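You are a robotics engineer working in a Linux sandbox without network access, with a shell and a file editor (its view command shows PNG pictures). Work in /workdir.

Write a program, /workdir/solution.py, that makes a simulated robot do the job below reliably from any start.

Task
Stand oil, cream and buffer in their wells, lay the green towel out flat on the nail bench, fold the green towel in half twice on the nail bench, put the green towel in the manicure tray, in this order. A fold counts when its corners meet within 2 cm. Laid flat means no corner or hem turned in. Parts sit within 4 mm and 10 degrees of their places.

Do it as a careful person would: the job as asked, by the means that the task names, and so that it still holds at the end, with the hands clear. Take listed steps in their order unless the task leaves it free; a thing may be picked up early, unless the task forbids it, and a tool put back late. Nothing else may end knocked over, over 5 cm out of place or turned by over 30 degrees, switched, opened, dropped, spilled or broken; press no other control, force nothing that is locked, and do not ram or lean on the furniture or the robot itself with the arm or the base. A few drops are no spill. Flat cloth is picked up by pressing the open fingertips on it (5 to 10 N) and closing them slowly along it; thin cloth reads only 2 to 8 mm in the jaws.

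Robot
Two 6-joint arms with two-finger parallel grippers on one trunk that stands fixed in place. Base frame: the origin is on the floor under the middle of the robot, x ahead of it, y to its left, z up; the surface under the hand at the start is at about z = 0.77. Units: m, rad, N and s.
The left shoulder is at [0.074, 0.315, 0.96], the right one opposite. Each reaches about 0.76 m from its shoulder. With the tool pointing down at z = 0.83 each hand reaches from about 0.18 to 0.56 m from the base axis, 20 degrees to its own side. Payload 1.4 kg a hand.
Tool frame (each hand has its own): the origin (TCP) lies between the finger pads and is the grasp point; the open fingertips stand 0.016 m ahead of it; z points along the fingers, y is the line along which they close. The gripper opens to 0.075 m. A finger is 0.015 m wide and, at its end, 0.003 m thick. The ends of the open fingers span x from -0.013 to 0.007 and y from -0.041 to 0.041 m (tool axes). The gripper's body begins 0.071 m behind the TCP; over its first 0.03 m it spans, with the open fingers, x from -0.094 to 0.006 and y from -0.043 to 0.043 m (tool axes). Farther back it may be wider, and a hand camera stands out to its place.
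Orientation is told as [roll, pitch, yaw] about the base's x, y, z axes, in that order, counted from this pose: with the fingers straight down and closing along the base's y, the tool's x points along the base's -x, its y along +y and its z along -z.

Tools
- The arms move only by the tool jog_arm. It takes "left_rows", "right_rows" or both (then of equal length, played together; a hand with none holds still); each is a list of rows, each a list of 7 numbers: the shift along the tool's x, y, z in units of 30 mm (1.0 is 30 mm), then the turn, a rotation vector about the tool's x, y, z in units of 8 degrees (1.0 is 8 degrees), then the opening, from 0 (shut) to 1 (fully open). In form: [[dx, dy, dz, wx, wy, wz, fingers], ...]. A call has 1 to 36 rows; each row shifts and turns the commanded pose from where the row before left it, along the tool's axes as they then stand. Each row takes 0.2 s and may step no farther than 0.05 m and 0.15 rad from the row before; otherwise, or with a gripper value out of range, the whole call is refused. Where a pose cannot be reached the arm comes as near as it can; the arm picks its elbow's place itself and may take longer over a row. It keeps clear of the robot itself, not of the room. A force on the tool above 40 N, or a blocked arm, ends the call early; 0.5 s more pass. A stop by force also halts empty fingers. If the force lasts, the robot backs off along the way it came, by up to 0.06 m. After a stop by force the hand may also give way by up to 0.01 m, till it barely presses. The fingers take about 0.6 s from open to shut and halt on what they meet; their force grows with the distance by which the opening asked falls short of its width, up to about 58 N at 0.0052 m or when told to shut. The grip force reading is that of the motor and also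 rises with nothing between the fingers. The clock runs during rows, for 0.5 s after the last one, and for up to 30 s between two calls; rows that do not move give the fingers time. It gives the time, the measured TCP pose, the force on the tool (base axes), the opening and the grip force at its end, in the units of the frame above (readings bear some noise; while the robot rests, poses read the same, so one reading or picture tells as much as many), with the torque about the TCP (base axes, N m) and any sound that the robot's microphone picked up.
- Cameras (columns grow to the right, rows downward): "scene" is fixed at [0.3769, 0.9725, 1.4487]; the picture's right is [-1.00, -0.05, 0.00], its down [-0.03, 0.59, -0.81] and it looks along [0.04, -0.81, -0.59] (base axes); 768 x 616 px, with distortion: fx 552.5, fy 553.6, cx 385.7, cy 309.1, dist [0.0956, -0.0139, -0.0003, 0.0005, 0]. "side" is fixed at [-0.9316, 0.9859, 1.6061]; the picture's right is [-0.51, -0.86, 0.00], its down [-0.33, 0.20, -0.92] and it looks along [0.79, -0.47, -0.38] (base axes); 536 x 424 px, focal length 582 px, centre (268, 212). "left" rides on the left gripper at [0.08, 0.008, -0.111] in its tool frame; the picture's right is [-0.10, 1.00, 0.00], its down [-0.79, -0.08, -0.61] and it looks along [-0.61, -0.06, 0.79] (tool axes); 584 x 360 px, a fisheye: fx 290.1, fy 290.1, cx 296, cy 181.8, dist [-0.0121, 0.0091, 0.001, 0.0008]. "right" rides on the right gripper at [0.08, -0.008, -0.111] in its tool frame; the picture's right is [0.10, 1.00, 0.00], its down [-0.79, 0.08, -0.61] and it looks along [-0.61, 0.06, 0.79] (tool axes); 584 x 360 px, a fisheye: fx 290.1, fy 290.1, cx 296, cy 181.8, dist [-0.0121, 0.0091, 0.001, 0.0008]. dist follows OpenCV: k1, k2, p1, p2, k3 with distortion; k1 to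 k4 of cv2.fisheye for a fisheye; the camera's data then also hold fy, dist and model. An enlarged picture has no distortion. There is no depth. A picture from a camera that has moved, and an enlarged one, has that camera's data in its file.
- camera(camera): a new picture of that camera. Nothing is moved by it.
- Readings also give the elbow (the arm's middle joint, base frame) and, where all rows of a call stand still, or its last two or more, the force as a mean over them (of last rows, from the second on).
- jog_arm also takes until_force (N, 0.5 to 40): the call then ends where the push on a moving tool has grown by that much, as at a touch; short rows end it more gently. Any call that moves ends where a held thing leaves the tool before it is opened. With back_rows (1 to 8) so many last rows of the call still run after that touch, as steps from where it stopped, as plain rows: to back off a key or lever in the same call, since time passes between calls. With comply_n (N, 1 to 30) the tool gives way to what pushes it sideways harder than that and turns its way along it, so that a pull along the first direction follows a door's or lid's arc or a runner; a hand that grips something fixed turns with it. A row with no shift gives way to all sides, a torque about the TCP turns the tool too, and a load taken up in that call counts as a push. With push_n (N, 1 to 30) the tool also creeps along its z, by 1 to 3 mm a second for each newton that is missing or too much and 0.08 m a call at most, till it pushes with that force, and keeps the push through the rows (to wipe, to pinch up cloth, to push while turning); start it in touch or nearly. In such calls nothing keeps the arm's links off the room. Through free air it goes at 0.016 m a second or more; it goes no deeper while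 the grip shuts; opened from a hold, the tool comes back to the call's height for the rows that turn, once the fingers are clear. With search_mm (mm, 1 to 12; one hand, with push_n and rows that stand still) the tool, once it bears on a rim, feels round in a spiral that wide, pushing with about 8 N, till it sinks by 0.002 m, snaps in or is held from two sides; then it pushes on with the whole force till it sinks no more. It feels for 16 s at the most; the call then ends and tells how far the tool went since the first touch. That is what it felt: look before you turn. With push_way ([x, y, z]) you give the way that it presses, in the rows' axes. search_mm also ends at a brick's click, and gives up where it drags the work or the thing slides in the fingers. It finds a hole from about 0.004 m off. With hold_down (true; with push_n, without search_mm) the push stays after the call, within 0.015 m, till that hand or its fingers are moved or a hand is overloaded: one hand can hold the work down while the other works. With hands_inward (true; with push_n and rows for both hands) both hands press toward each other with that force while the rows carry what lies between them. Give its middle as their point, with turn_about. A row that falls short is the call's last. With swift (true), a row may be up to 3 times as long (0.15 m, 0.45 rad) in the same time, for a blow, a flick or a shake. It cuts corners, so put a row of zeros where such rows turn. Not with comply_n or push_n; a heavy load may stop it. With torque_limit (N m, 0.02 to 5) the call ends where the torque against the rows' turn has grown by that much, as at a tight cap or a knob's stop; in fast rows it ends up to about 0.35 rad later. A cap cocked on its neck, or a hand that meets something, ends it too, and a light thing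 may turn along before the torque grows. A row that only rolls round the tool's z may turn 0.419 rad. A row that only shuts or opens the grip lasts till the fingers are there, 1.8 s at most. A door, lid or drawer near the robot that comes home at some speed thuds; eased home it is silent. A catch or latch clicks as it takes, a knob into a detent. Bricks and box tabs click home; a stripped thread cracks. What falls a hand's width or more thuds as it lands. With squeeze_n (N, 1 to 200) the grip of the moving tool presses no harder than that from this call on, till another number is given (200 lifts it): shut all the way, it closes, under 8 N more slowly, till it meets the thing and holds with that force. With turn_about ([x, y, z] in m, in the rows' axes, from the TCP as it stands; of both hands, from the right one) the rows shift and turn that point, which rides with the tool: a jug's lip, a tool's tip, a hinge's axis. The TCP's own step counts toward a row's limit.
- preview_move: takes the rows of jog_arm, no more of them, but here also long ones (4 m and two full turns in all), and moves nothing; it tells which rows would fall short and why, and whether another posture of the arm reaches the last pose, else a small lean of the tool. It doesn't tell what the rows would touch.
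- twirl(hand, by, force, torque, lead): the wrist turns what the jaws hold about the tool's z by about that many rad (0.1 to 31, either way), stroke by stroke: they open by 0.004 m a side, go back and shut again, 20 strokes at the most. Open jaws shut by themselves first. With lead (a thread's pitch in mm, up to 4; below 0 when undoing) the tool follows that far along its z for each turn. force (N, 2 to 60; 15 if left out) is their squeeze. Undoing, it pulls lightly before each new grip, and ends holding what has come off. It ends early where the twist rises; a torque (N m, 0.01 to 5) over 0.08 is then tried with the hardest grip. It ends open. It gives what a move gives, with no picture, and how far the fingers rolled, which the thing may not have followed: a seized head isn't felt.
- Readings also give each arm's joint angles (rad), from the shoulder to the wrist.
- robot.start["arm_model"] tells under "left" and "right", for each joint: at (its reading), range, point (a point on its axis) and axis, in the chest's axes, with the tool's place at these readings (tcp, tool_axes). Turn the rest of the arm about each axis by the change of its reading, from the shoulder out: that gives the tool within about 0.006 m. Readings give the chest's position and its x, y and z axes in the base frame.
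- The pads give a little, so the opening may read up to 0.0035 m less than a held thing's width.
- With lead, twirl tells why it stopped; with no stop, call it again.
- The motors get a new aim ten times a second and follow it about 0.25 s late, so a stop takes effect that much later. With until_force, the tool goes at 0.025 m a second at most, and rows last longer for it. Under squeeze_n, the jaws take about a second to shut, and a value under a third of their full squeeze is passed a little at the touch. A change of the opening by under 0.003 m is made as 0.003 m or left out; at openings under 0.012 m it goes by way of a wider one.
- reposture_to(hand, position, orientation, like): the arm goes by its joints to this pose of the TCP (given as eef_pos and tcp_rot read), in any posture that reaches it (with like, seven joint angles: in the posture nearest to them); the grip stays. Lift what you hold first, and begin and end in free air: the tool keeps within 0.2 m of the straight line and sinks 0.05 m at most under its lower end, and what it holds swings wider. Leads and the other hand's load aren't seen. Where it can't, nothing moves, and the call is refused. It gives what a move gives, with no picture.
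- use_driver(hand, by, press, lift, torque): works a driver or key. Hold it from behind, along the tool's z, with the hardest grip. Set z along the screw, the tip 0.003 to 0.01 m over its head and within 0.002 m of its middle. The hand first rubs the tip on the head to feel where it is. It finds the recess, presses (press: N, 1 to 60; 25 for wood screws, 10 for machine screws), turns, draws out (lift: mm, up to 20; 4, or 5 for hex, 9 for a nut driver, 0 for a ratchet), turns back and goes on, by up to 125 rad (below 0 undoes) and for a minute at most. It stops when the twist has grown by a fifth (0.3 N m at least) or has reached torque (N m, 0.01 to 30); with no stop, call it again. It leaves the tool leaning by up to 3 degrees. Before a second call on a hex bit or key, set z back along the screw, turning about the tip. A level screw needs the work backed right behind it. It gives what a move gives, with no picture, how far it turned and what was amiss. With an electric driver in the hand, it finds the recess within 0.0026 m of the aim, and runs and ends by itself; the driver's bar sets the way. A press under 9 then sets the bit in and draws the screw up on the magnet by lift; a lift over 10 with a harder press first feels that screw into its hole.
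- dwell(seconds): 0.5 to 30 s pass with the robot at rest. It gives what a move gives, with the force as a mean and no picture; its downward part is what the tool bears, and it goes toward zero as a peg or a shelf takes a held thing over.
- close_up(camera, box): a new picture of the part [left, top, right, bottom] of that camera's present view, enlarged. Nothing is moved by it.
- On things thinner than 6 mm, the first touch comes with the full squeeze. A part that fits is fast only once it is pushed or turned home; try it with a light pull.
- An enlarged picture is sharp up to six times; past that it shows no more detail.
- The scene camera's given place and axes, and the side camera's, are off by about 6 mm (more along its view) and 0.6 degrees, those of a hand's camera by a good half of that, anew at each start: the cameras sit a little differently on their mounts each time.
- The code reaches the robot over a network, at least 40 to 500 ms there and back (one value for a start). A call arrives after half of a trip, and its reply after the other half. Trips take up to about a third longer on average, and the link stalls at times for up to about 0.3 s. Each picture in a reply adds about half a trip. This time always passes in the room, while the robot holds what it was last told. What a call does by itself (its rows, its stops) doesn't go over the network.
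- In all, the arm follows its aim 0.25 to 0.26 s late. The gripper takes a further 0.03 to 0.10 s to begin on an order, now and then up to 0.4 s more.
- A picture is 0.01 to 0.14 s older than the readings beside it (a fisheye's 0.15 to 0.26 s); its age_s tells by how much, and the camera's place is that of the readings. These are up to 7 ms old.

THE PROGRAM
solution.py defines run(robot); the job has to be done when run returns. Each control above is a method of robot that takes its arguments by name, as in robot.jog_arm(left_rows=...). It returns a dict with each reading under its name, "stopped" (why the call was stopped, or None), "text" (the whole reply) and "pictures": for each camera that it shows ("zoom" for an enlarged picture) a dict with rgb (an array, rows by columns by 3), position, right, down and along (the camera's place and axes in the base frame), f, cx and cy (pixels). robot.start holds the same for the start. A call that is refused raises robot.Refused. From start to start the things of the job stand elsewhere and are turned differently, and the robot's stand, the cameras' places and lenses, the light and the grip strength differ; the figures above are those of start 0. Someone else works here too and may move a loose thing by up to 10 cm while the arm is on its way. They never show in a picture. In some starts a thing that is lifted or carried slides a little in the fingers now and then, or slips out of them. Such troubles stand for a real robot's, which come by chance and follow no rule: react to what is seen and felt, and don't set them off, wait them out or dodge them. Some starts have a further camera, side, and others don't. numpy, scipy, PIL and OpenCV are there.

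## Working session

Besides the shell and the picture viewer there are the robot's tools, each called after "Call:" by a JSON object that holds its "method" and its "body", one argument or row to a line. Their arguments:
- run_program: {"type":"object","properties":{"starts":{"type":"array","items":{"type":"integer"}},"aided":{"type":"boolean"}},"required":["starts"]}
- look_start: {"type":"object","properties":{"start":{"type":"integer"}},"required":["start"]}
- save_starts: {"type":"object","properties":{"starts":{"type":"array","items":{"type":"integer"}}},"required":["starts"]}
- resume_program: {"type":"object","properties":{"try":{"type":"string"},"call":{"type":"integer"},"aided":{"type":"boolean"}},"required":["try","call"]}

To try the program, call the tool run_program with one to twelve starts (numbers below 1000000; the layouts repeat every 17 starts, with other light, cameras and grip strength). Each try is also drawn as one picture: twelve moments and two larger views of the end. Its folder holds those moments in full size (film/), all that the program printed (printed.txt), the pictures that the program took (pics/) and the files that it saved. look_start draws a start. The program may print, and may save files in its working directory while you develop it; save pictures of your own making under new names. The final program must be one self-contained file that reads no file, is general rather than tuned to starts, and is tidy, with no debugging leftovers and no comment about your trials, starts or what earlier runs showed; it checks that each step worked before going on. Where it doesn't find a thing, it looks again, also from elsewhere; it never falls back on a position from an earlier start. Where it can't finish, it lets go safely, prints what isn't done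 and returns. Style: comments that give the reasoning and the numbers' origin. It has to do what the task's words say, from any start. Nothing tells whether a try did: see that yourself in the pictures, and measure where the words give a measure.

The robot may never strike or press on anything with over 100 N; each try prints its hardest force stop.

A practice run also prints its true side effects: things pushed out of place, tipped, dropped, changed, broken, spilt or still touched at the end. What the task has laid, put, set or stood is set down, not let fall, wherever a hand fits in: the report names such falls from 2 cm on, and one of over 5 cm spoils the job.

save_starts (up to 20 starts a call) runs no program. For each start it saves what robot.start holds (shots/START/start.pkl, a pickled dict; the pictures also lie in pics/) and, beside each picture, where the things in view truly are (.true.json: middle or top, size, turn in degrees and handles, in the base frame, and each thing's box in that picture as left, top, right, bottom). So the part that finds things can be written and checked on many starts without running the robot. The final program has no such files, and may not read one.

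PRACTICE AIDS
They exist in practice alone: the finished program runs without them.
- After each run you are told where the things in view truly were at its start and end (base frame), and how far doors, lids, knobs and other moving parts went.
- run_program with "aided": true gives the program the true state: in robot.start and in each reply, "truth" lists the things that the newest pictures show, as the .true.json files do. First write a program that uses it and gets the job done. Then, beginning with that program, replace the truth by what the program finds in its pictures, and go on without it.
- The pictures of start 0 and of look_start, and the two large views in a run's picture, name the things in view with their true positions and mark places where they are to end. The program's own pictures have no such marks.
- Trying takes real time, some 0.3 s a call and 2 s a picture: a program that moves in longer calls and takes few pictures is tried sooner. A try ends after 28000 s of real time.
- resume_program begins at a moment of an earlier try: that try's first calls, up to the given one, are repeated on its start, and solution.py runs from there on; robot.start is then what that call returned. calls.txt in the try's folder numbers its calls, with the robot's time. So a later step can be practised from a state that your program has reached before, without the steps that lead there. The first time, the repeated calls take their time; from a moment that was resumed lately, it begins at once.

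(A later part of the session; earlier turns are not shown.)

```bash
cd /workdir; wc -l src/*.py; ls
```

```text
    77 src/a_head.py
   225 src/b_arm.py
   186 src/c_rig.py
   115 src/d_view.py
   169 src/e_tray.py
   114 src/f_cal.py
    37 src/g_bench.py
   296 src/g_items.py
    70 src/h_cloth.py
   189 src/i_pinch.py
   174 src/j_spread.py
    56 src/k_fold.py
    20 src/x_arm.py
   115 src/x_dev.py
    39 src/x_exp.py
    17 src/x_f1.py
    19 src/x_fr.py
    52 src/x_lib.py
     0 src/x_none.py
    12 src/x_p1.py
     9 src/x_run.py
    77 src/x_vis.py
  2068 total
__pycache__
an1.py
an2.py
an3.py
an4.py
an5.py
an6.py
build.sh
cache
fake.py
fit1.pkl
lg.py
pics
runs
rv.py
sh2.py
shots
showsn.py
solution.py
src
start0
sv.py
t_items.py
t_loc.py
t_oil.py
t_s2.py
t_shape.py
t_sight.py
t_tray.py
tools.py
v
```

```bash
cd /workdir; cat src/a_head.py src/b_arm.py src/c_rig.py
```

```text
"""Stand oil, cream and buffer in their wells; lay the green towel flat, fold it twice, put it in the tray."""
import copy
import itertools

import cv2
import numpy as np
from scipy import ndimage
from scipy.optimize import least_squares
from scipy.spatial.transform import Rotation

BENCH_Z = 0.77      # the task's height of the bench; the calibration makes it exact
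UP = np.array([0.0, 0.0, 1.0])
DOWN = np.diag([-1.0, 1.0, -1.0])   # the tool's axes at roll = pitch = yaw = 0
TIP = np.array([0.0, 0.0, 0.016])   # the fingertips, in the tool's axes
HANDS = ("left", "right")


class Trouble(Exception):
    """A step cannot be completed."""


class Lost(Trouble):
    """A thing is not where it should be, or no longer in the fingers: the step has to start afresh."""


def unit(v):
    v = np.asarray(v, float)
    return v / (np.linalg.norm(v, axis=-1, keepdims=True) + 1e-12)


def wrap(angle, period=2 * np.pi):
    return (angle + period / 2) % period - period / 2


def rot_x(a):
    c, s = np.cos(a), np.sin(a)
    return np.array([[1, 0, 0], [0, c, -s], [0, s, c]])


def rot_y(a):
    c, s = np.cos(a), np.sin(a)
    return np.array([[c, 0, s], [0, 1, 0], [-s, 0, c]])


def rot_z(a):
    c, s = np.cos(a), np.sin(a)
    return np.array([[c, -s, 0], [s, c, 0], [0, 0, 1]])


def rot_vec(w):
    return Rotation.from_rotvec(w).as_matrix()


def vec_of(R):
    return Rotation.from_matrix(R).as_rotvec()


def aim(yaw=0.0, lean=0.0, roll=0.0):
    """Tool axes: rolled about the fingers' own line, leant away from the camera's side, then yawed."""
    return rot_z(yaw) @ rot_y(-lean) @ rot_z(roll) @ DOWN


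def at(xy, z):
    return np.array([xy[0], xy[1], z], float)


def heading(v):
    return np.arctan2(v[1], v[0])


def way(angle):
    return np.array([np.cos(angle), np.sin(angle)])


def dist(a, b):
    return float(np.linalg.norm(np.asarray(a, float) - np.asarray(b, float)))


# ---------------------------------------------------------------------------------------------- arms

class Chain:
    """Closed-form kinematics of one arm, with its sizes taken from the robot's own arm model.

    The joints are a turret, three parallel pitch joints, a side tilt and a roll whose axis meets the tilt's.
    Angles count from: arm plane ahead, upper arm upright, each link in line with the one before it.
    """

    USED = [0, 1, 3, 4, 5, 6]   # the model lists a seventh joint that does not move

    def __init__(self, model, chest):
        point = np.array(model["point"])[self.USED] + chest
        axis = unit(np.array(model["axis"])[self.USED])
        tcp, R = np.array(model["tcp"]) + chest, np.array(model["tool_axes"]).T
        wrist = point[5] + axis[5] * np.dot(point[4] - point[5], axis[5])
        self.base = at(point[0], point[1][2])
        self.ahead = dist(point[1][:2], point[0][:2])
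        self.links = [dist(point[1], point[2]), dist(point[2], point[3]), dist(point[3], wrist)]
        self.tcp = R.T @ (tcp - wrist)
        q = self.solve(tcp, R)
        self.sign = np.sign(np.sum(self.jacobian(q)[3:].T * axis, axis=1))
        self.zero = q - self.sign * np.array(model["at"])[self.USED]
        self.low, self.high = np.sort(self.sign[:, None] * np.array(model["range"])[self.USED]
                                      + self.zero[:, None], axis=1).T

    def angles(self, readings):
        return self.sign * np.array(readings)[self.USED] + self.zero

    def frames(self, q):
        """The joints' points from the turret to the wrist, and the axes of the last link and of the tool."""
        turret = rot_z(q[0])
        points = [self.base, self.base + turret[:, 0] * self.ahead]
        for length, pitch in zip(self.links, np.cumsum(q[1:4])):
            link = turret @ rot_y(pitch)
            points.append(points[-1] + link[:, 2] * length)
        return points, link, link @ rot_x(q[4]) @ rot_z(q[5])

    def pose(self, q):
        points, _, R = self.frames(q)
        return points[-1] + R @ self.tcp, R

    def jacobian(self, q):
        points, link, R = self.frames(q)
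        axes = np.array([UP, link[:, 1], link[:, 1], link[:, 1], link[:, 0], R[:, 2]])
        levers = points[-1] + R @ self.tcp - np.array(points + points[-1:])
        return np.vstack([np.cross(axes, levers).T, axes.T])

    def solve(self, p, R):
        """Elbow-up angles for a pose; beyond the reach the elbow's angle comes out negative."""
        wrist = p - R @ self.tcp - self.base
        turret = heading(wrist)
        M = rot_z(-turret) @ R
        pitch = np.arctan2(M[0, 2], M[2, 2]) % (2 * np.pi)
        N = rot_y(-pitch) @ M
        a, b, c = self.links
        x = np.hypot(wrist[0], wrist[1]) - self.ahead - c * np.sin(pitch)
        z = wrist[2] - c * np.cos(pitch)
        cos_elbow = (x * x + z * z - a * a - b * b) / (2 * a * b)
        elbow = np.arccos(max(cos_elbow, -1.0)) if cos_elbow <= 1 else 1 - cos_elbow
        shoulder = np.arctan2(x, z) - np.arctan2(b * np.sin(elbow), a + b * np.cos(elbow))
        return np.array([turret, shoulder, elbow, wrap(pitch - shoulder - elbow),
                         np.arctan2(-N[1, 2], N[2, 2]), np.arctan2(-N[0, 1], N[0, 0])])


def hand_blocks(gap):
    """Corners (tool axes) of convex blocks round each finger, the body, the wrist and the camera.

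    Sizes are the task's, with the fingers' taper and the camera's box taken from pictures.
    """
    finger = np.array([[0.007, 0, 0.016], [-0.013, 0, 0.016], [0.007, 0.004, 0.016], [-0.013, 0.004, 0.016],
                       [0, 0, -0.071], [-0.085, 0, -0.071], [-0.005, 0.03, -0.06], [-0.08, 0.03, -0.06]])
    boxes = [((0.006, -0.094), (-0.046, 0.046), (-0.071, -0.101)), ((-0.008, -0.08), (-0.036, 0.036), (-0.101, -0.2)),
             ((0.07, 0.092), (-0.018, 0.018), (-0.101, -0.123)), ((0.0, 0.07), (-0.012, 0.012), (-0.11, -0.125))]
    return ([(finger + [0, gap / 2, 0]) * [1, side, 1] for side in (-1, 1)]
            + [np.array(list(itertools.product(*box))) for box in boxes])


def hand_points(p, R, gap):
    """Points, a centimetre apart at the most, on all edges and diagonals of the hand's blocks."""
    first, second = np.triu_indices(8, 1)
    t = np.linspace(0, 1, 11)[:, None, None]
    return p + np.vstack([(t * b[first] + (1 - t) * b[second]).reshape(-1, 3) for b in hand_blocks(gap)]) @ R.T


class Solid:
    """An upright obstacle: a rectangle of these half sides, rounded out by a radius, up to a top."""

    def __init__(self, xy, top, half=(0.0, 0.0), yaw=0.0, radius=0.0):
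        self.xy, self.top, self.half, self.R, self.radius = np.array(xy[:2]), top, half, rot_z(yaw)[:2, :2], radius

    def distance(self, points):
        beside = np.maximum(abs((points[:, :2] - self.xy) @ self.R) - self.half, 0)
        return np.maximum(np.hypot(*beside.T) - self.radius, points[:, 2] - self.top).min()


def clearance(points, solids):
    return min((solid.distance(points) for solid in solids), default=1.0)


HAND = np.vstack(hand_blocks(0.075))
# The wrist's motor, from the wrist's point and in the last link's axes, as measured in pictures of the arm.
MOTOR = np.array(list(itertools.product((-0.105, 0.035), (-0.036, 0.036), (-0.04, 0.04))))


class Arm:
    """One arm: what it reads, where it truly is, and what it was last told.

    The readings differ from the truth by an offset in each joint and a shift of the whole arm, both found by
    calibrate(). Friction makes each joint rest a little behind its command, on the side it came from.
    """

    PLAY = np.array([5, 17, 18, 14, 12, 11]) * 1e-3     # rad: measured lag of each joint behind its command
    SAG = np.array([0, 2, -5, 2, 0, 0]) * 1e-3          # rad: the part of that lag that gravity gives
    MARGIN = np.array([0.1, 0.1, 0.1, 0.05, 0.1, 0.06])  # rad kept from the joints' ends, room for the lead
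    STRAIGHT = 0.25                                     # rad: a straighter elbow is too near the singularity

    def __init__(self, name, start):
        self.name = name
        self.side = 1 if name == "left" else -1
        self.chain = Chain(start["arm_model"][name], np.array(start["chest position"]))
        self.offset, self.shift = np.zeros(6), np.zeros(3)
        self.mount_turn, self.mount_shift = np.zeros(3), np.zeros(3)
        self.fence = np.array([9.0, 9.0])   # the near right corner (x, y) of the ground that the mirror takes
        self.sides = np.zeros(6)            # the side of its play on which each joint's command lies
        self.read(start)
        self.command = self.q.copy()
        self.grip = min(self.gap / 0.075, 1.0)

    def read(self, reply):
        self.reading = (np.array(reply[self.name + "_eef_pos"]),
                        Rotation.from_euler("xyz", reply[self.name + "_tcp_rot"]).as_matrix() @ DOWN)
        self.q = self.chain.angles(reply[self.name + "_joint angles"])
        p, R = self.chain.pose(self.q)
        # The pose is read with more digits than the angles, so it refines them.
        miss = np.r_[self.reading[0] - p, 0.2 * vec_of(self.reading[1] @ R.T)]
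        J = self.chain.jacobian(self.q) * np.array([1, 1, 1, 0.2, 0.2, 0.2])[:, None]
        self.q = self.q + np.linalg.solve(J.T @ J + 0.002 * np.eye(6), J.T @ miss)
        self.gap = reply[self.name + "_opening"]
        self.force = np.array(reply[self.name + "_contact_force"])

    def pose(self, q=None):
        """The true pose of the TCP."""
        p, R = self.chain.pose((self.q if q is None else q) + self.offset)
        return p + self.shift, R

    def solve(self, p, R):
        """The readings at which the TCP truly has this pose."""
        return self.chain.solve(np.asarray(p) - self.shift, R) - self.offset

    def trespass(self, q):
        """How far the hand or the wrist reaches over the fence, whose side slants so that paths can round it."""
        points, link, R = self.chain.frames(q + self.offset)
        body = points[-1] + self.shift + np.vstack([(self.chain.tcp + HAND) @ R.T, MOTOR @ link.T])
        return np.max(body[:, 0] - self.fence[0] - 2 * np.maximum(self.fence[1] - body[:, 1], 0))

    def room(self, p, R):
        """How far (rad) the pose keeps from the joints' limits and the fence; negative if it is not to be had."""
        q = self.solve(p, R)
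        joints = min(np.min(q - self.chain.low - self.MARGIN), np.min(self.chain.high - self.MARGIN - q),
                     q[2] - self.STRAIGHT)
        return joints if joints < 0 else min(joints, -5 * self.trespass(q))

    def outward(self, p):
        """The heading from the turret to a point: the yaw at which the arm reaches farthest."""
        return heading(np.asarray(p)[:2] - self.chain.base[:2])

    def least_lean(self, p, yaw, least=0.0, most=1.6):
        """The smallest lean at which the tool reaches p with this yaw, or None."""
        for lean in np.arange(least, most + 1e-6, 0.025):
            if self.room(p, aim(yaw, lean)) > 0.02:
                return lean
        return None

    def tool_at(self, tip, yaw, least=0.0):
        """Axes that bring the fingertips to a place, as upright as may be; the yaw gives way if it must."""
        out = self.outward(tip)
        for share in (1, 0.8, 0.6, 0.4, 0.2, 0):
            for lean in np.arange(least, 1.6, 0.025):
                R = aim(out + share * wrap(yaw - out), lean)
                # Leant far over, the camera hangs lower than the fingertips.
                if self.room(tip - R @ TIP, R) > 0.02 and tip[2] + (R @ [0.092, 0, -0.117])[2] > BENCH_Z + 0.012:
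                    return R
        raise Lost("a place is out of the %s arm's reach" % self.name)

    def view_of(self, xy, yaw):
        """A pose from which the hand's camera sees a place on the bench from 0.3 m above it."""
        for lean, ahead in itertools.product(np.arange(0, 1.0, 0.05), (0.36, 0.2)):
            R = aim(yaw, lean)
            # Up to 0.55 rad ahead of the fingers' own line, nothing of the hand is in the camera's way.
            p = at(xy[:2] - way(yaw) * 0.3 * np.tan(lean + ahead), BENCH_Z + 0.3) - R @ [0.08, 0, -0.111]
            if self.room(p, R) > 0.02:
                return p, R
        raise Lost("the %s hand cannot look there" % self.name)

    def yaw(self):
        return heading(self.pose()[1][:, 1]) - np.pi / 2

    def lean(self):
        return np.arccos(np.clip(-self.pose()[1][2, 2], -1, 1))

    def tip(self):
        p, R = self.pose()
        return p + R @ TIP

    def lead(self, path):
        """Commands for a path of angles: each joint is told to run ahead by its play, the way it moves."""
        ahead = np.clip(self.command - self.q - self.SAG, -1.4 * self.PLAY, 1.4 * self.PLAY)
        before, commands = self.q, []
        for q in path:
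            step = q - before
            goal = np.sign(step) * np.maximum(0.85 * self.PLAY, np.sign(step) * ahead)
            ahead = ahead + np.clip(goal - ahead, -8 * abs(step), 8 * abs(step))
            commands.append(self.limited(q + ahead + self.SAG))
            before = q
        return commands

    def limited(self, q):
        return np.clip(q, np.maximum(self.chain.low + 0.015, [-9, -9, 0.12, -9, -9, -9]), self.chain.high - 0.015)

    def row(self, q0, q1, grip):
        (p0, R0), (p1, R1) = self.chain.pose(q0), self.chain.pose(q1)
        return [*(R0.T @ (p1 - p0) / 0.03).tolist(), *(np.degrees(vec_of(R0.T @ R1)) / 8).tolist(), float(grip)]


class Rig:
    """Both arms and the cameras, in true base coordinates."""

    ROW_TIME = 0.2

    def __init__(self, robot):
        self.robot = robot
        self.left, self.right = self.arms = [Arm(name, robot.start) for name in HANDS]
        self.scene_turn, self.scene_shift = np.zeros(3), np.zeros(3)
        self.scene_frame = View(robot.start["pictures"]["scene"])
        self.reply = robot.start

    def other(self, arm):
        return self.right if arm is self.left else self.left

    def take(self, reply):
        self.reply = reply
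        for arm in self.arms:
            arm.read(reply)

    def play(self, commands, grips=None, **options):
        """Send joint commands, one per row. Returns None, or why the call ended early."""
        count = max(len(c) for c in commands.values())
        plan = {arm: [arm.command] + list(c) + [c[-1]] * (count - len(c)) for arm, c in commands.items()}
        rows = {arm: [] for arm in plan}
        ends = []
        for k in range(count):
            # A row may be 0.05 m and 0.15 rad long; both hands' rows are split alike to stay in step.
            whole = [arm.row(qs[k], qs[k + 1], 0) for arm, qs in plan.items()]
            parts = int(max(max(np.linalg.norm(r[:3]) * 0.03 / 0.047, np.linalg.norm(r[3:6]) * 8 / 8.2)
                            for r in whole)) + 1
            for part in range(parts):
                ends.append({arm: qs[k] + (qs[k + 1] - qs[k]) * (part + 1) / parts for arm, qs in plan.items()})
                for arm, qs in plan.items():
                    grip = grips[arm][k] if grips and arm in grips else arm.grip
                    rows[arm].append(arm.row(qs[k] + (qs[k + 1] - qs[k]) * part / parts, ends[-1][arm], grip))
        for first in range(0, len(ends), 36):
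            last = min(first + 36, len(ends))
            self.take(self.robot.jog_arm(**{arm.name + "_rows": r[first:last] for arm, r in rows.items()}, **options))
            short = [value for key, value in self.reply.items() if "out of reach" in key]
            for arm in plan:
                arm.command, arm.grip = ends[last - 1][arm], rows[arm][last - 1][6]
            if self.reply["stopped"] or short:
                # The robot has put the command back to about where the tool is.
                for arm in plan:
                    arm.command = arm.q + arm.SAG
                log("stopped:", self.reply["stopped"] or short)
                return self.reply["stopped"] or short[0]
        return None

    def follow(self, paths, rest=1, free=True, **options):
        """Run paths of joint angles, one set per row, with the lead that cancels friction."""
        commands = {arm: arm.lead(list(path) + [path[-1]] * rest) for arm, path in paths.items()}
        before = {arm: arm.q for arm in paths}
        stopped = self.play(commands, **options)
        if free and not stopped:
            for arm, path in paths.items():
                # A joint that ended in a clear move rests one play behind its command. That tells where the
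                # command really is, which stops and pushes change without saying by how much.
                step = path[-1] - ([before[arm]] + list(path))[max(len(path) - 3, 0)]
                likely = arm.q + arm.SAG + np.sign(step) * arm.PLAY
                arm.command = arm.command + 0.6 * (abs(step) > 0.02) * (likely - arm.command)
                arm.sides = np.clip((arm.command - arm.q - arm.SAG) / arm.PLAY, -1, 1)
        return stopped

    def move(self, goals, speed=0.2, joints=False, **options):
        """Move to a pose (position, axes), or through a list of poses, for each arm in goals, in step."""
        goals = {arm: [arm.pose()] + (goal if isinstance(goal, list) else [goal]) for arm, goal in goals.items()}
        legs = max(len(g) for g in goals.values()) - 1
        goals = {arm: g + [g[-1]] * (legs + 1 - len(g)) for arm, g in goals.items()}
        lengths = [max(max(dist(g[k][0], g[k + 1][0]), 0.3 * np.linalg.norm(vec_of(g[k][1].T @ g[k + 1][1])))
                       for g in goals.values()) + 1e-6 for k in range(legs)]
        marks = np.r_[0, np.cumsum(lengths)]
        count = int(np.ceil(marks[-1] / (speed * self.ROW_TIME)))
        paths = {arm: [] for arm in goals}
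        for s in np.interp(np.linspace(0, marks[-1], count + 1)[1:], marks, np.arange(legs + 1)):
            k = min(int(s), legs - 1)
            for arm, g in goals.items():
                (p0, R0), (p1, R1), t = g[k], g[k + 1], s - k
                if joints:
                    q = (1 - t) * arm.solve(p0, R0) + t * arm.solve(p1, R1)
                else:
                    q = arm.solve((1 - t) * np.asarray(p0) + t * np.asarray(p1), R0 @ rot_vec(t * vec_of(R0.T @ R1)))
                over = arm.trespass(q)
                if over > 0:
                    p, R = arm.pose(q)
                    q = arm.solve(p - [over, 0, 0], R)
                paths[arm].append(q)
        for arm, path in paths.items():
            beyond = max(np.abs(arm.limited(q) - q).max() for q in path)
            if beyond > 0.06:
                raise Lost("a pose is out of the %s arm's reach" % arm.name)
            paths[arm] = [arm.limited(q) for q in path]
        return self.follow(paths, **options)

    def settle(self, goals, within=0.002, tries=4):
        """Repeat small corrections until each tool is within this distance of its goal; a degree counts as 1 mm."""
        for _ in range(tries):
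            off = {arm: (p, R) for arm, (p, R) in goals.items()
                   if max(dist(arm.pose()[0], p), 0.057 * np.linalg.norm(vec_of(arm.pose()[1].T @ R))) > within}
            if not off or self.move(off, speed=0.1):
                return

    def inch(self, arm, steps):
        """Urge some joints on by a few mrad and let the others rest. Joints stick and slip, so this has to be repeated."""
        sides = np.sign(steps)
        self.play({arm: [arm.command + 0.6 * arm.PLAY * (sides - arm.sides) + steps] * 2})
        arm.sides = sides

    def fingers(self, openings, rows=1, **options):
        """Set the fingers (1 is fully open) over so many rows, without moving."""
        return self.play({arm: [arm.command] * rows for arm in openings},
                         {arm: np.linspace(arm.grip, to, rows + 1)[1:] for arm, to in openings.items()}, **options)

    def park(self, *arms):
        """Swing the arms out to the sides, behind the bench's front edge, where they hide nothing."""
        goals = {}
        for arm in arms or self.arms:
            goal = np.array([0.2, 0.53 * arm.side, 1.02]), aim(0.9 * arm.side, 0.25)
            if dist(arm.pose()[0], goal[0]) > 0.03:
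                goals[arm] = goal
        if goals:
            self.travel(goals)

    def travel(self, goals, height=0.94, **options):
        """Go to far poses by way of a height that clears everything on the bench in front of the mirror."""
        paths = {}
        for arm, (p1, R1) in goals.items():
            p0, R0 = arm.pose()
            paths[arm] = [self.raised(arm, p0, R0, height), self.raised(arm, p1, R1, height), (p1, R1)]
        return self.move(paths, joints=True, speed=0.22, **options)

    @staticmethod
    def raised(arm, p, R, height):
        """The pose lifted to a height; leant outward and drawn in as far as the arm needs to get there."""
        if p[2] >= height:
            return p, R
        out = at(unit((p - arm.chain.base)[:2]), 0)
        for more in np.linspace(0, 1, 21):
            for back in np.linspace(0, 0.1 * more, 3):
                pose = at(p, height) - back * out, rot_vec(more * np.cross(out, UP)) @ R
                if arm.room(*pose) > 0:
                    return pose
        return p, R

    def look(self, arm=None, at_points=None):
        """A picture from an arm's camera or the scene camera, enlarged to these points if some are given."""
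        name = arm.name if arm else "scene"
        if at_points is None:
            picture = self.robot.camera(camera=name)["pictures"][name]
        else:
            frame = self.placed(self.scene_frame.copy(), None) if arm is None else self.hand_frame(arm)
            uv, size = frame.project(at_points), np.array(frame.rgb.shape[1::-1])
            low, high = np.clip(uv.min(0), 0, size - 60), np.clip(uv.max(0), 60, size)
            box = [int(low[0]), int(low[1]), int(high[0]), int(high[1])]
            picture = self.robot.close_up(camera=name, box=box)["pictures"]["zoom"]
        return self.placed(View(picture), arm)

    def hand_frame(self, arm):
        """The view that the arm's camera has now, without taking a picture."""
        start = self.robot.start
        view = View(start["pictures"][arm.name])
        p, R = Arm(arm.name, start).reading
        view.p, view.R = arm.reading[0] + arm.reading[1] @ R.T @ (view.p - p), arm.reading[1] @ R.T @ view.R
        return self.placed(view, arm)

    def placed(self, view, arm):
        """Put a picture's camera where the calibration says it truly is."""
        view.arm = arm
        if arm is None:
            view.given = view.p, view.R
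        else:
            p, R = arm.reading
            view.q, view.given = arm.q, (R.T @ (view.p - p), R.T @ view.R)
        view.p, view.R = self.camera_pose(view)
        view.hands = [(a.pose(), a.gap) for a in self.arms]
        return view

    def camera_pose(self, view):
        p, R = view.given
        if view.arm is None:
            return p + self.scene_shift, rot_vec(self.scene_turn) @ R
        tcp, axes = view.arm.pose(view.q)
        return tcp + axes @ (p + view.arm.mount_shift), axes @ rot_vec(view.arm.mount_turn) @ R
```

```bash
cd /workdir; cat src/h_cloth.py src/i_pinch.py
```

```text
# -------------------------------------------------------------------------------------- seeing the towel

LONG, SHORT = 0.40, 0.27    # the towel's sides, measured in pictures of it lying flat
CLOTH_Z = BENCH_Z + 0.003   # the top of one layer


def greenness(view):
    """Above zero on the towel. Its green exceeds its red by 6 to 25 %; on wood, white and grey it does not."""
    r, g, b = np.moveaxis(blurred(view.rgb, 0.8), -1, 0)
    return np.minimum((g - r) / (g + r + 20), (g - b) / (g + b + 20) + 0.02) - 0.02


class Cloth:
    """The towel's outline from above, as far as some pictures show it."""

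    plan = Plan((0.12, -0.72), (0.9, 0.66), 0.0015)

    def __init__(self, views, z=CLOTH_Z):
        # Each spot is taken from the nearest camera that sees it.
        nearest, green = np.full(self.plan.shape, np.inf), np.full(self.plan.shape, np.nan)
        for view in views:
            image = self.plan.draw(view, np.where(view.hidden(), np.float32("nan"), greenness(view)), z, np.nan)
            away = np.where(np.isnan(image), np.inf, np.linalg.norm(self.plan.xy - view.p[:2], axis=-1))
            green, nearest = np.where(away < nearest, image, green), np.minimum(away, nearest)
        self.views, self.z = views, z  #DEV
        self.unseen = ndimage.binary_dilation(np.isnan(green), iterations=2)
        green = ndimage.binary_opening(green > 0, iterations=1)
        # A finger may cut the towel in two in the picture, so pieces count as one across narrow hidden strips.
        near = ndimage.distance_transform_edt(~green) < 0.03 / self.plan.step
        labels, count = ndimage.label(green | (near & self.unseen))
        sizes = np.bincount(labels[green], minlength=count + 1)
        self.mask = ndimage.binary_fill_holes(green & (labels == np.argmax(sizes)))
        self.area = self.mask.sum() * self.plan.step ** 2
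        self.inside = ndimage.distance_transform_edt(self.mask) * self.plan.step
        bare = ndimage.binary_dilation(~self.mask & ~self.unseen, iterations=2)
        self.outline = self.plan.xy[self.mask & bare & (self.inside < 1.1 * self.plan.step)]

    def extreme(self, direction, near=None, within=1.0):
        """The outline's farthest point in a direction, of those within some distance of a place."""
        points = self.outline
        if near is not None:
            points = points[np.linalg.norm(points - near, axis=1) < within]
        if len(points) < 20:
            raise Lost("the towel is not where it was expected")
        reach = points @ unit(direction)
        return points[reach > reach.max() - 0.001].mean(0)

    def rectangle(self):
        """The corners of the least rectangle round the towel: near left, near right, far right, far left."""
        if len(self.outline) < 20:
            raise Lost("the towel is not in sight")
        box = cv2.boxPoints(cv2.minAreaRect((self.outline * 1000).astype(np.float32))) / 1000
        box = box[np.argsort([heading(c - box.mean(0)) for c in box])]
        return np.roll(box, -np.argmax(box @ [-1, 1]), axis=0)

    def shortfall(self, corners):
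        """How far the bare bench reaches into a rectangle, at the worst place."""
        depth = np.full(self.plan.shape, np.inf)
        for a, b in zip(corners, np.roll(corners, -1, axis=0)):
            depth = np.minimum(depth, (self.plan.xy - a) @ way(heading(b - a) + np.pi / 2))
        return depth[~self.mask & ~self.unseen].max()

    def is_corner(self, point):
        """Whether the outline makes about a right angle at a point, as a corner that lies free does."""
        ring = [point + radius * way(a) for radius in (0.03, 0.05) for a in np.radians(np.arange(0, 360, 2))]
        angle = 360 * np.mean(self.plan.value(self.mask, ring))
        log('  angle', mm(point), round(angle), 'true off', mm(off_corner(point)))
        return 65 < angle < 110


# ------------------------------------------------------------------------------------- handling the towel

class Hands:
    """The moves that the work on the towel is made of. Places are those of the fingertips."""

    EMPTY = 0.0012      # shut on nothing the jaws read 0; each layer of towel adds 1.8 mm
    MOST_LEAN = 0.75    # rad: with the tips on the bench, more lean would bring the camera within 2 cm of it
    PRESS = 0.014       # the arm gives about 2 mm to a newton, so this much lag is the 5 to 10 N a pinch needs
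    OPENING = 0.048     # the towel is too stiff to buckle between fingers much closer than this

    def __init__(self, rig, bench, solids):
        self.rig, self.bench, self.solids = rig, bench, solids
        self.holding = {}   # for each arm that holds the towel: where it was pinched, from the corner

    @staticmethod
    def pose(tip, R):
        return np.asarray(tip) - R @ TIP, R

    def travel(self, goals, height=0.94):
        if self.rig.travel(goals, height=height, rest=2):
            raise Lost("an arm was stopped on its way")

    def survey(self, places, z=CLOTH_Z, yaw=None):
        """Look at a place on the bench with each of these arms, from 0.3 m above it."""
        goals = {}
        for arm, xy in places.items():
            arm.grip, goals[arm] = 1.0, arm.view_of(xy, arm.outward(xy) if yaw is None else yaw)
        self.travel(goals)
        return Cloth([self.rig.look(arm) for arm in goals], z)

    def overview(self):
        """The towel as the scene camera sees it, with the arms out of the way."""
        self.rig.park()
        return Cloth([self.rig.look(None, [self.bench.place(u, v) for u in (-0.05, 0.42) for v in (-0.55, 0.3)])])

    def grasp(self, arm, cloth, point, opening, chord, margin=0.007):
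        """A pinch as near to a point as both fingertips still stand on the towel, closing along a chord if it can."""
        around = point + Plan((-0.06, -0.06), (0.06, 0.06), 0.001).xy.reshape(-1, 2)
        options = []
        for turn in np.radians(np.arange(-60, 61, 15)):
            yaw = wrap(heading(chord) + np.pi / 2 + turn - arm.outward(point), np.pi) + arm.outward(point)
            tips = [around + k * way(yaw + np.pi / 2) * (opening / 2 + 0.002) for k in (-1, 0, 1)]
            inside = np.min([np.minimum(cloth.plan.value(cloth.inside, xy), xy[:, 0] - self.bench.edge - 0.004)
                             for xy in tips], 0)
            far = np.linalg.norm(around - point, axis=1) + (inside < margin)
            xy = around[np.argmin(far)]
            for lean in np.arange(0, self.MOST_LEAN, 0.025) if far.min() < 1 else ():
                poses = [self.pose(at(xy + shift * unit(chord), BENCH_Z + h), aim(yaw, lean))
                         for shift in (0, opening / 2 + 0.01) for h in (-0.01, 0.1)]
                if min(arm.room(*pose) for pose in poses) > 0.02:
                    if clearance(hand_points(poses[0][0] + 0.01 * UP, poses[0][1], opening), self.solids) > 0.004:
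                        options.append((far.min() + 0.02 * lean + 0.03 * abs(turn), xy, aim(yaw, lean)))
                    break
        if not options:
            raise Lost("the %s hand finds no pinch there" % arm.name)
        return min(options, key=lambda option: option[0])[1:]

    def pinch(self, cloth, wanted):
        """Pinch up the towel at corners.

        wanted gives for each arm the corner, the way it points, and the way the towel will be stretched from it.
        """
        rig = self.rig
        for attempt in range(3):
            opening = self.OPENING + 0.01 * attempt
            todo = {arm: want for arm, want in wanted.items() if arm not in self.holding}
            above = {}
            for arm, (corner, _, chord) in todo.items():
                xy, R = self.grasp(arm, cloth, corner, opening, chord)
                arm.grip, above[arm] = opening / 0.075, self.pose(at(xy, BENCH_Z + 0.07), R)
            self.travel(above, 0 if attempt else 0.92)
            plans, offsets = {}, {}
            for arm, (corner, pointing, chord) in todo.items():
                near = Cloth([rig.look(arm)])
                corner = near.extreme(pointing, corner, 0.06)
                xy, R = self.grasp(arm, near, corner, opening, chord)
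                # The finger on the towel's side stays put and the other one sweeps the corner toward it.
                sweep = unit(R[:2, 1]) * np.dot(R[:2, 1], unit(chord)) * opening / 2
                plans[arm], offsets[arm] = (xy, R, sweep * SWEEP), xy + sweep - corner
                log(' corner', arm.name, mm(corner), 'true off', mm(off_corner(corner)), 'pinch off', mm(xy - corner), 'taken', mm(offsets[arm]))
            self.holding.update({arm: offsets[arm] for arm in self.take(plans)})
            if all(arm in self.holding for arm in wanted):
                return
        raise Lost("the towel does not come up in the fingers")

    def take(self, plans, press=PRESS, z=CLOTH_Z):
        """Press the open fingertips on the towel, shut them slowly and lift a little. Returns the arms that hold it.

        plans gives for each arm the place, the tool's axes, and how far the hand moves while it shuts.
        """
        rig = self.rig
        poses = lambda height: {arm: self.pose(at(xy, z + height), R) for arm, (xy, R, _) in plans.items()}
        rig.move(poses(0.015), speed=0.12)
        rig.settle(poses(0.015), 0.003, 2)
        self.press(poses(0), press)
        for a in plans: log(' press', a.name, mm(a.tip() - at(plans[a][0], BENCH_Z)), a.force, 'lean %.0f yaw %.0f open %.0f' % (np.degrees(a.lean()), np.degrees(a.yaw()), a.gap * 1000))
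        commands, grips = {}, {}
        for arm, (_, _, sweep) in plans.items():
            p, R = arm.pose()
            step = arm.solve(p + at(sweep, 0), R) - arm.q
            commands[arm] = [arm.command + step * t for t in np.linspace(0, 1, 13)[1:]]
            grips[arm] = np.linspace(arm.grip, 0.05, 13)[1:]
        rig.play(commands, grips) if SWEEP else rig.fingers({arm: 0.0 for arm in plans}, rows=6)
        for _ in range(3):
            if not rig.fingers({arm: 0.0 for arm in plans}):
                break
        for a in plans: log(' shut', a.name, mm(a.tip() - at(plans[a][0], BENCH_Z)), mm(a.gap), snap(rig, 'shut', a))
        rig.move({arm: self.pose(arm.tip() + [0, 0, 0.03], R) for arm, (_, R, _) in plans.items()}, speed=0.1)
        log(' took', [(a.name, mm(a.gap)) for a in plans], tw())
        return [arm for arm in plans if arm.gap > self.EMPTY]

    def press(self, poses, lag):
        """Go down until each tool trails its command by this much, wherever the surface turns out to be."""
        paths = {arm: [arm.solve(p + [0, 0, z], R) for z in np.linspace(0.011, -lag, 6)] for arm, (p, R) in poses.items()}
        self.rig.follow(paths, free=False)
        depth = {arm: lag for arm in poses}
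        for _ in range(3):
            more = {}
            for arm, (p, R) in poses.items():
                missing = lag - (arm.pose()[0][2] - (p[2] - depth[arm]))
                if missing > 0.003:
                    step = arm.solve(p - [0, 0, depth[arm] + missing], R) - arm.solve(p - [0, 0, depth[arm]], R)
                    more[arm], depth[arm] = [arm.command + step] * 2, depth[arm] + missing
            if not more or self.rig.play(more):
                return

    def carry(self, routes, speed=0.2, rest=1):
        """Move the fingertips through places, each given with the yaw wanted there (None: the arm's own line)."""
        goals = {}
        for arm, route in routes.items():
            goals[arm], p0, yaw0, lean0 = [], arm.tip(), arm.yaw(), arm.lean()
            for leg, (p1, yaw1) in enumerate(route):
                yaw1 = yaw0 + wrap((arm.outward(p1) if yaw1 is None else yaw1) - yaw0)
                for t in np.linspace(0, 1, 7)[1:]:
                    tip = p0 + t * (np.asarray(p1) - p0)
                    R = arm.tool_at(tip, yaw0 + t * (yaw1 - yaw0), lean0 * (1 - t) * (leg == 0))
                    goals[arm].append(self.pose(tip, R))
                p0, yaw0 = np.asarray(p1), yaw1
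        stopped = self.rig.move(goals, speed=speed, rest=rest)
        if any(arm.gap < self.EMPTY for arm in self.holding):
            raise Lost("the towel slipped from the fingers")
        if stopped:
            raise Lost("a move with the towel was stopped")

    def steady(self, arm, tips, yaw):
        """The most upright axes with which the fingertips reach all these places, so that what they hold is not tilted."""
        for lean in np.arange(0, self.MOST_LEAN, 0.025):
            if min(arm.room(*self.pose(tip, aim(yaw, lean))) for tip in tips) > 0.02:
                return aim(yaw, lean)
        raise Lost("a place is out of the %s arm's reach" % arm.name)

    def span(self, length):
        """The distance between the hands at which a hem of this length, held at its corners, is just taut."""
        return length - sum(np.linalg.norm(offset) for offset in self.holding.values())

    def stretched(self, span, stations, speed=0.15, rest=1, middle=0.0):
        """Carry the towel through places (u, h) with the hands side by side, so far apart."""
        # Beyond 0.18 m from the bench's middle a hand would meet the extractor or the tray.
        self.carry({arm: [(self.bench.place(u, middle + arm.side * min(span / 2, 0.18), h), 0.0) for u, h in stations]
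                    for arm in self.rig.arms}, speed, rest)

    def release(self, arms, opening=0.026, sweep=0.0):
        """Open the fingers and lift them clear. With a sweep of 1 the inner finger stays where it is."""
        rig, commands, grips = self.rig, {}, {}
        for arm in arms:
            p, R = arm.pose()
            step = arm.solve(p + sweep * SWEEP * R[:, 1] * R[1, 1] * arm.side * opening / 2, R) - arm.q
            commands[arm] = arm.lead([arm.q + step * t for t in np.linspace(0, 1, 6)[1:]])
            grips[arm] = np.linspace(0, opening / 0.075, 6)[1:]
            self.holding.pop(arm, None)
        if rig.play(commands, grips):
            rig.fingers({arm: opening / 0.075 for arm in arms})
        rig.move({arm: rig.raised(arm, *arm.pose(), arm.pose()[0][2] + 0.07) for arm in arms}, speed=0.15)

    def put_down(self):
        """Lower whatever is still held onto the middle of the bench and let go."""
        self.holding = {arm: np.zeros(2) for arm in self.rig.arms if self.EMPTY < arm.gap < 0.03 and arm.grip < 0.1}
        arms = list(self.holding)
        if len(arms) == 1:
            self.rig.park(self.rig.other(arms[0]))
        try:
            if arms:
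                self.carry({arm: [(self.bench.place(0.14, 0.12 * arm.side, 0.03), None)] for arm in arms})
        except Lost:
            pass    # it is being let go anyway
        if arms:
            self.release(arms)
```

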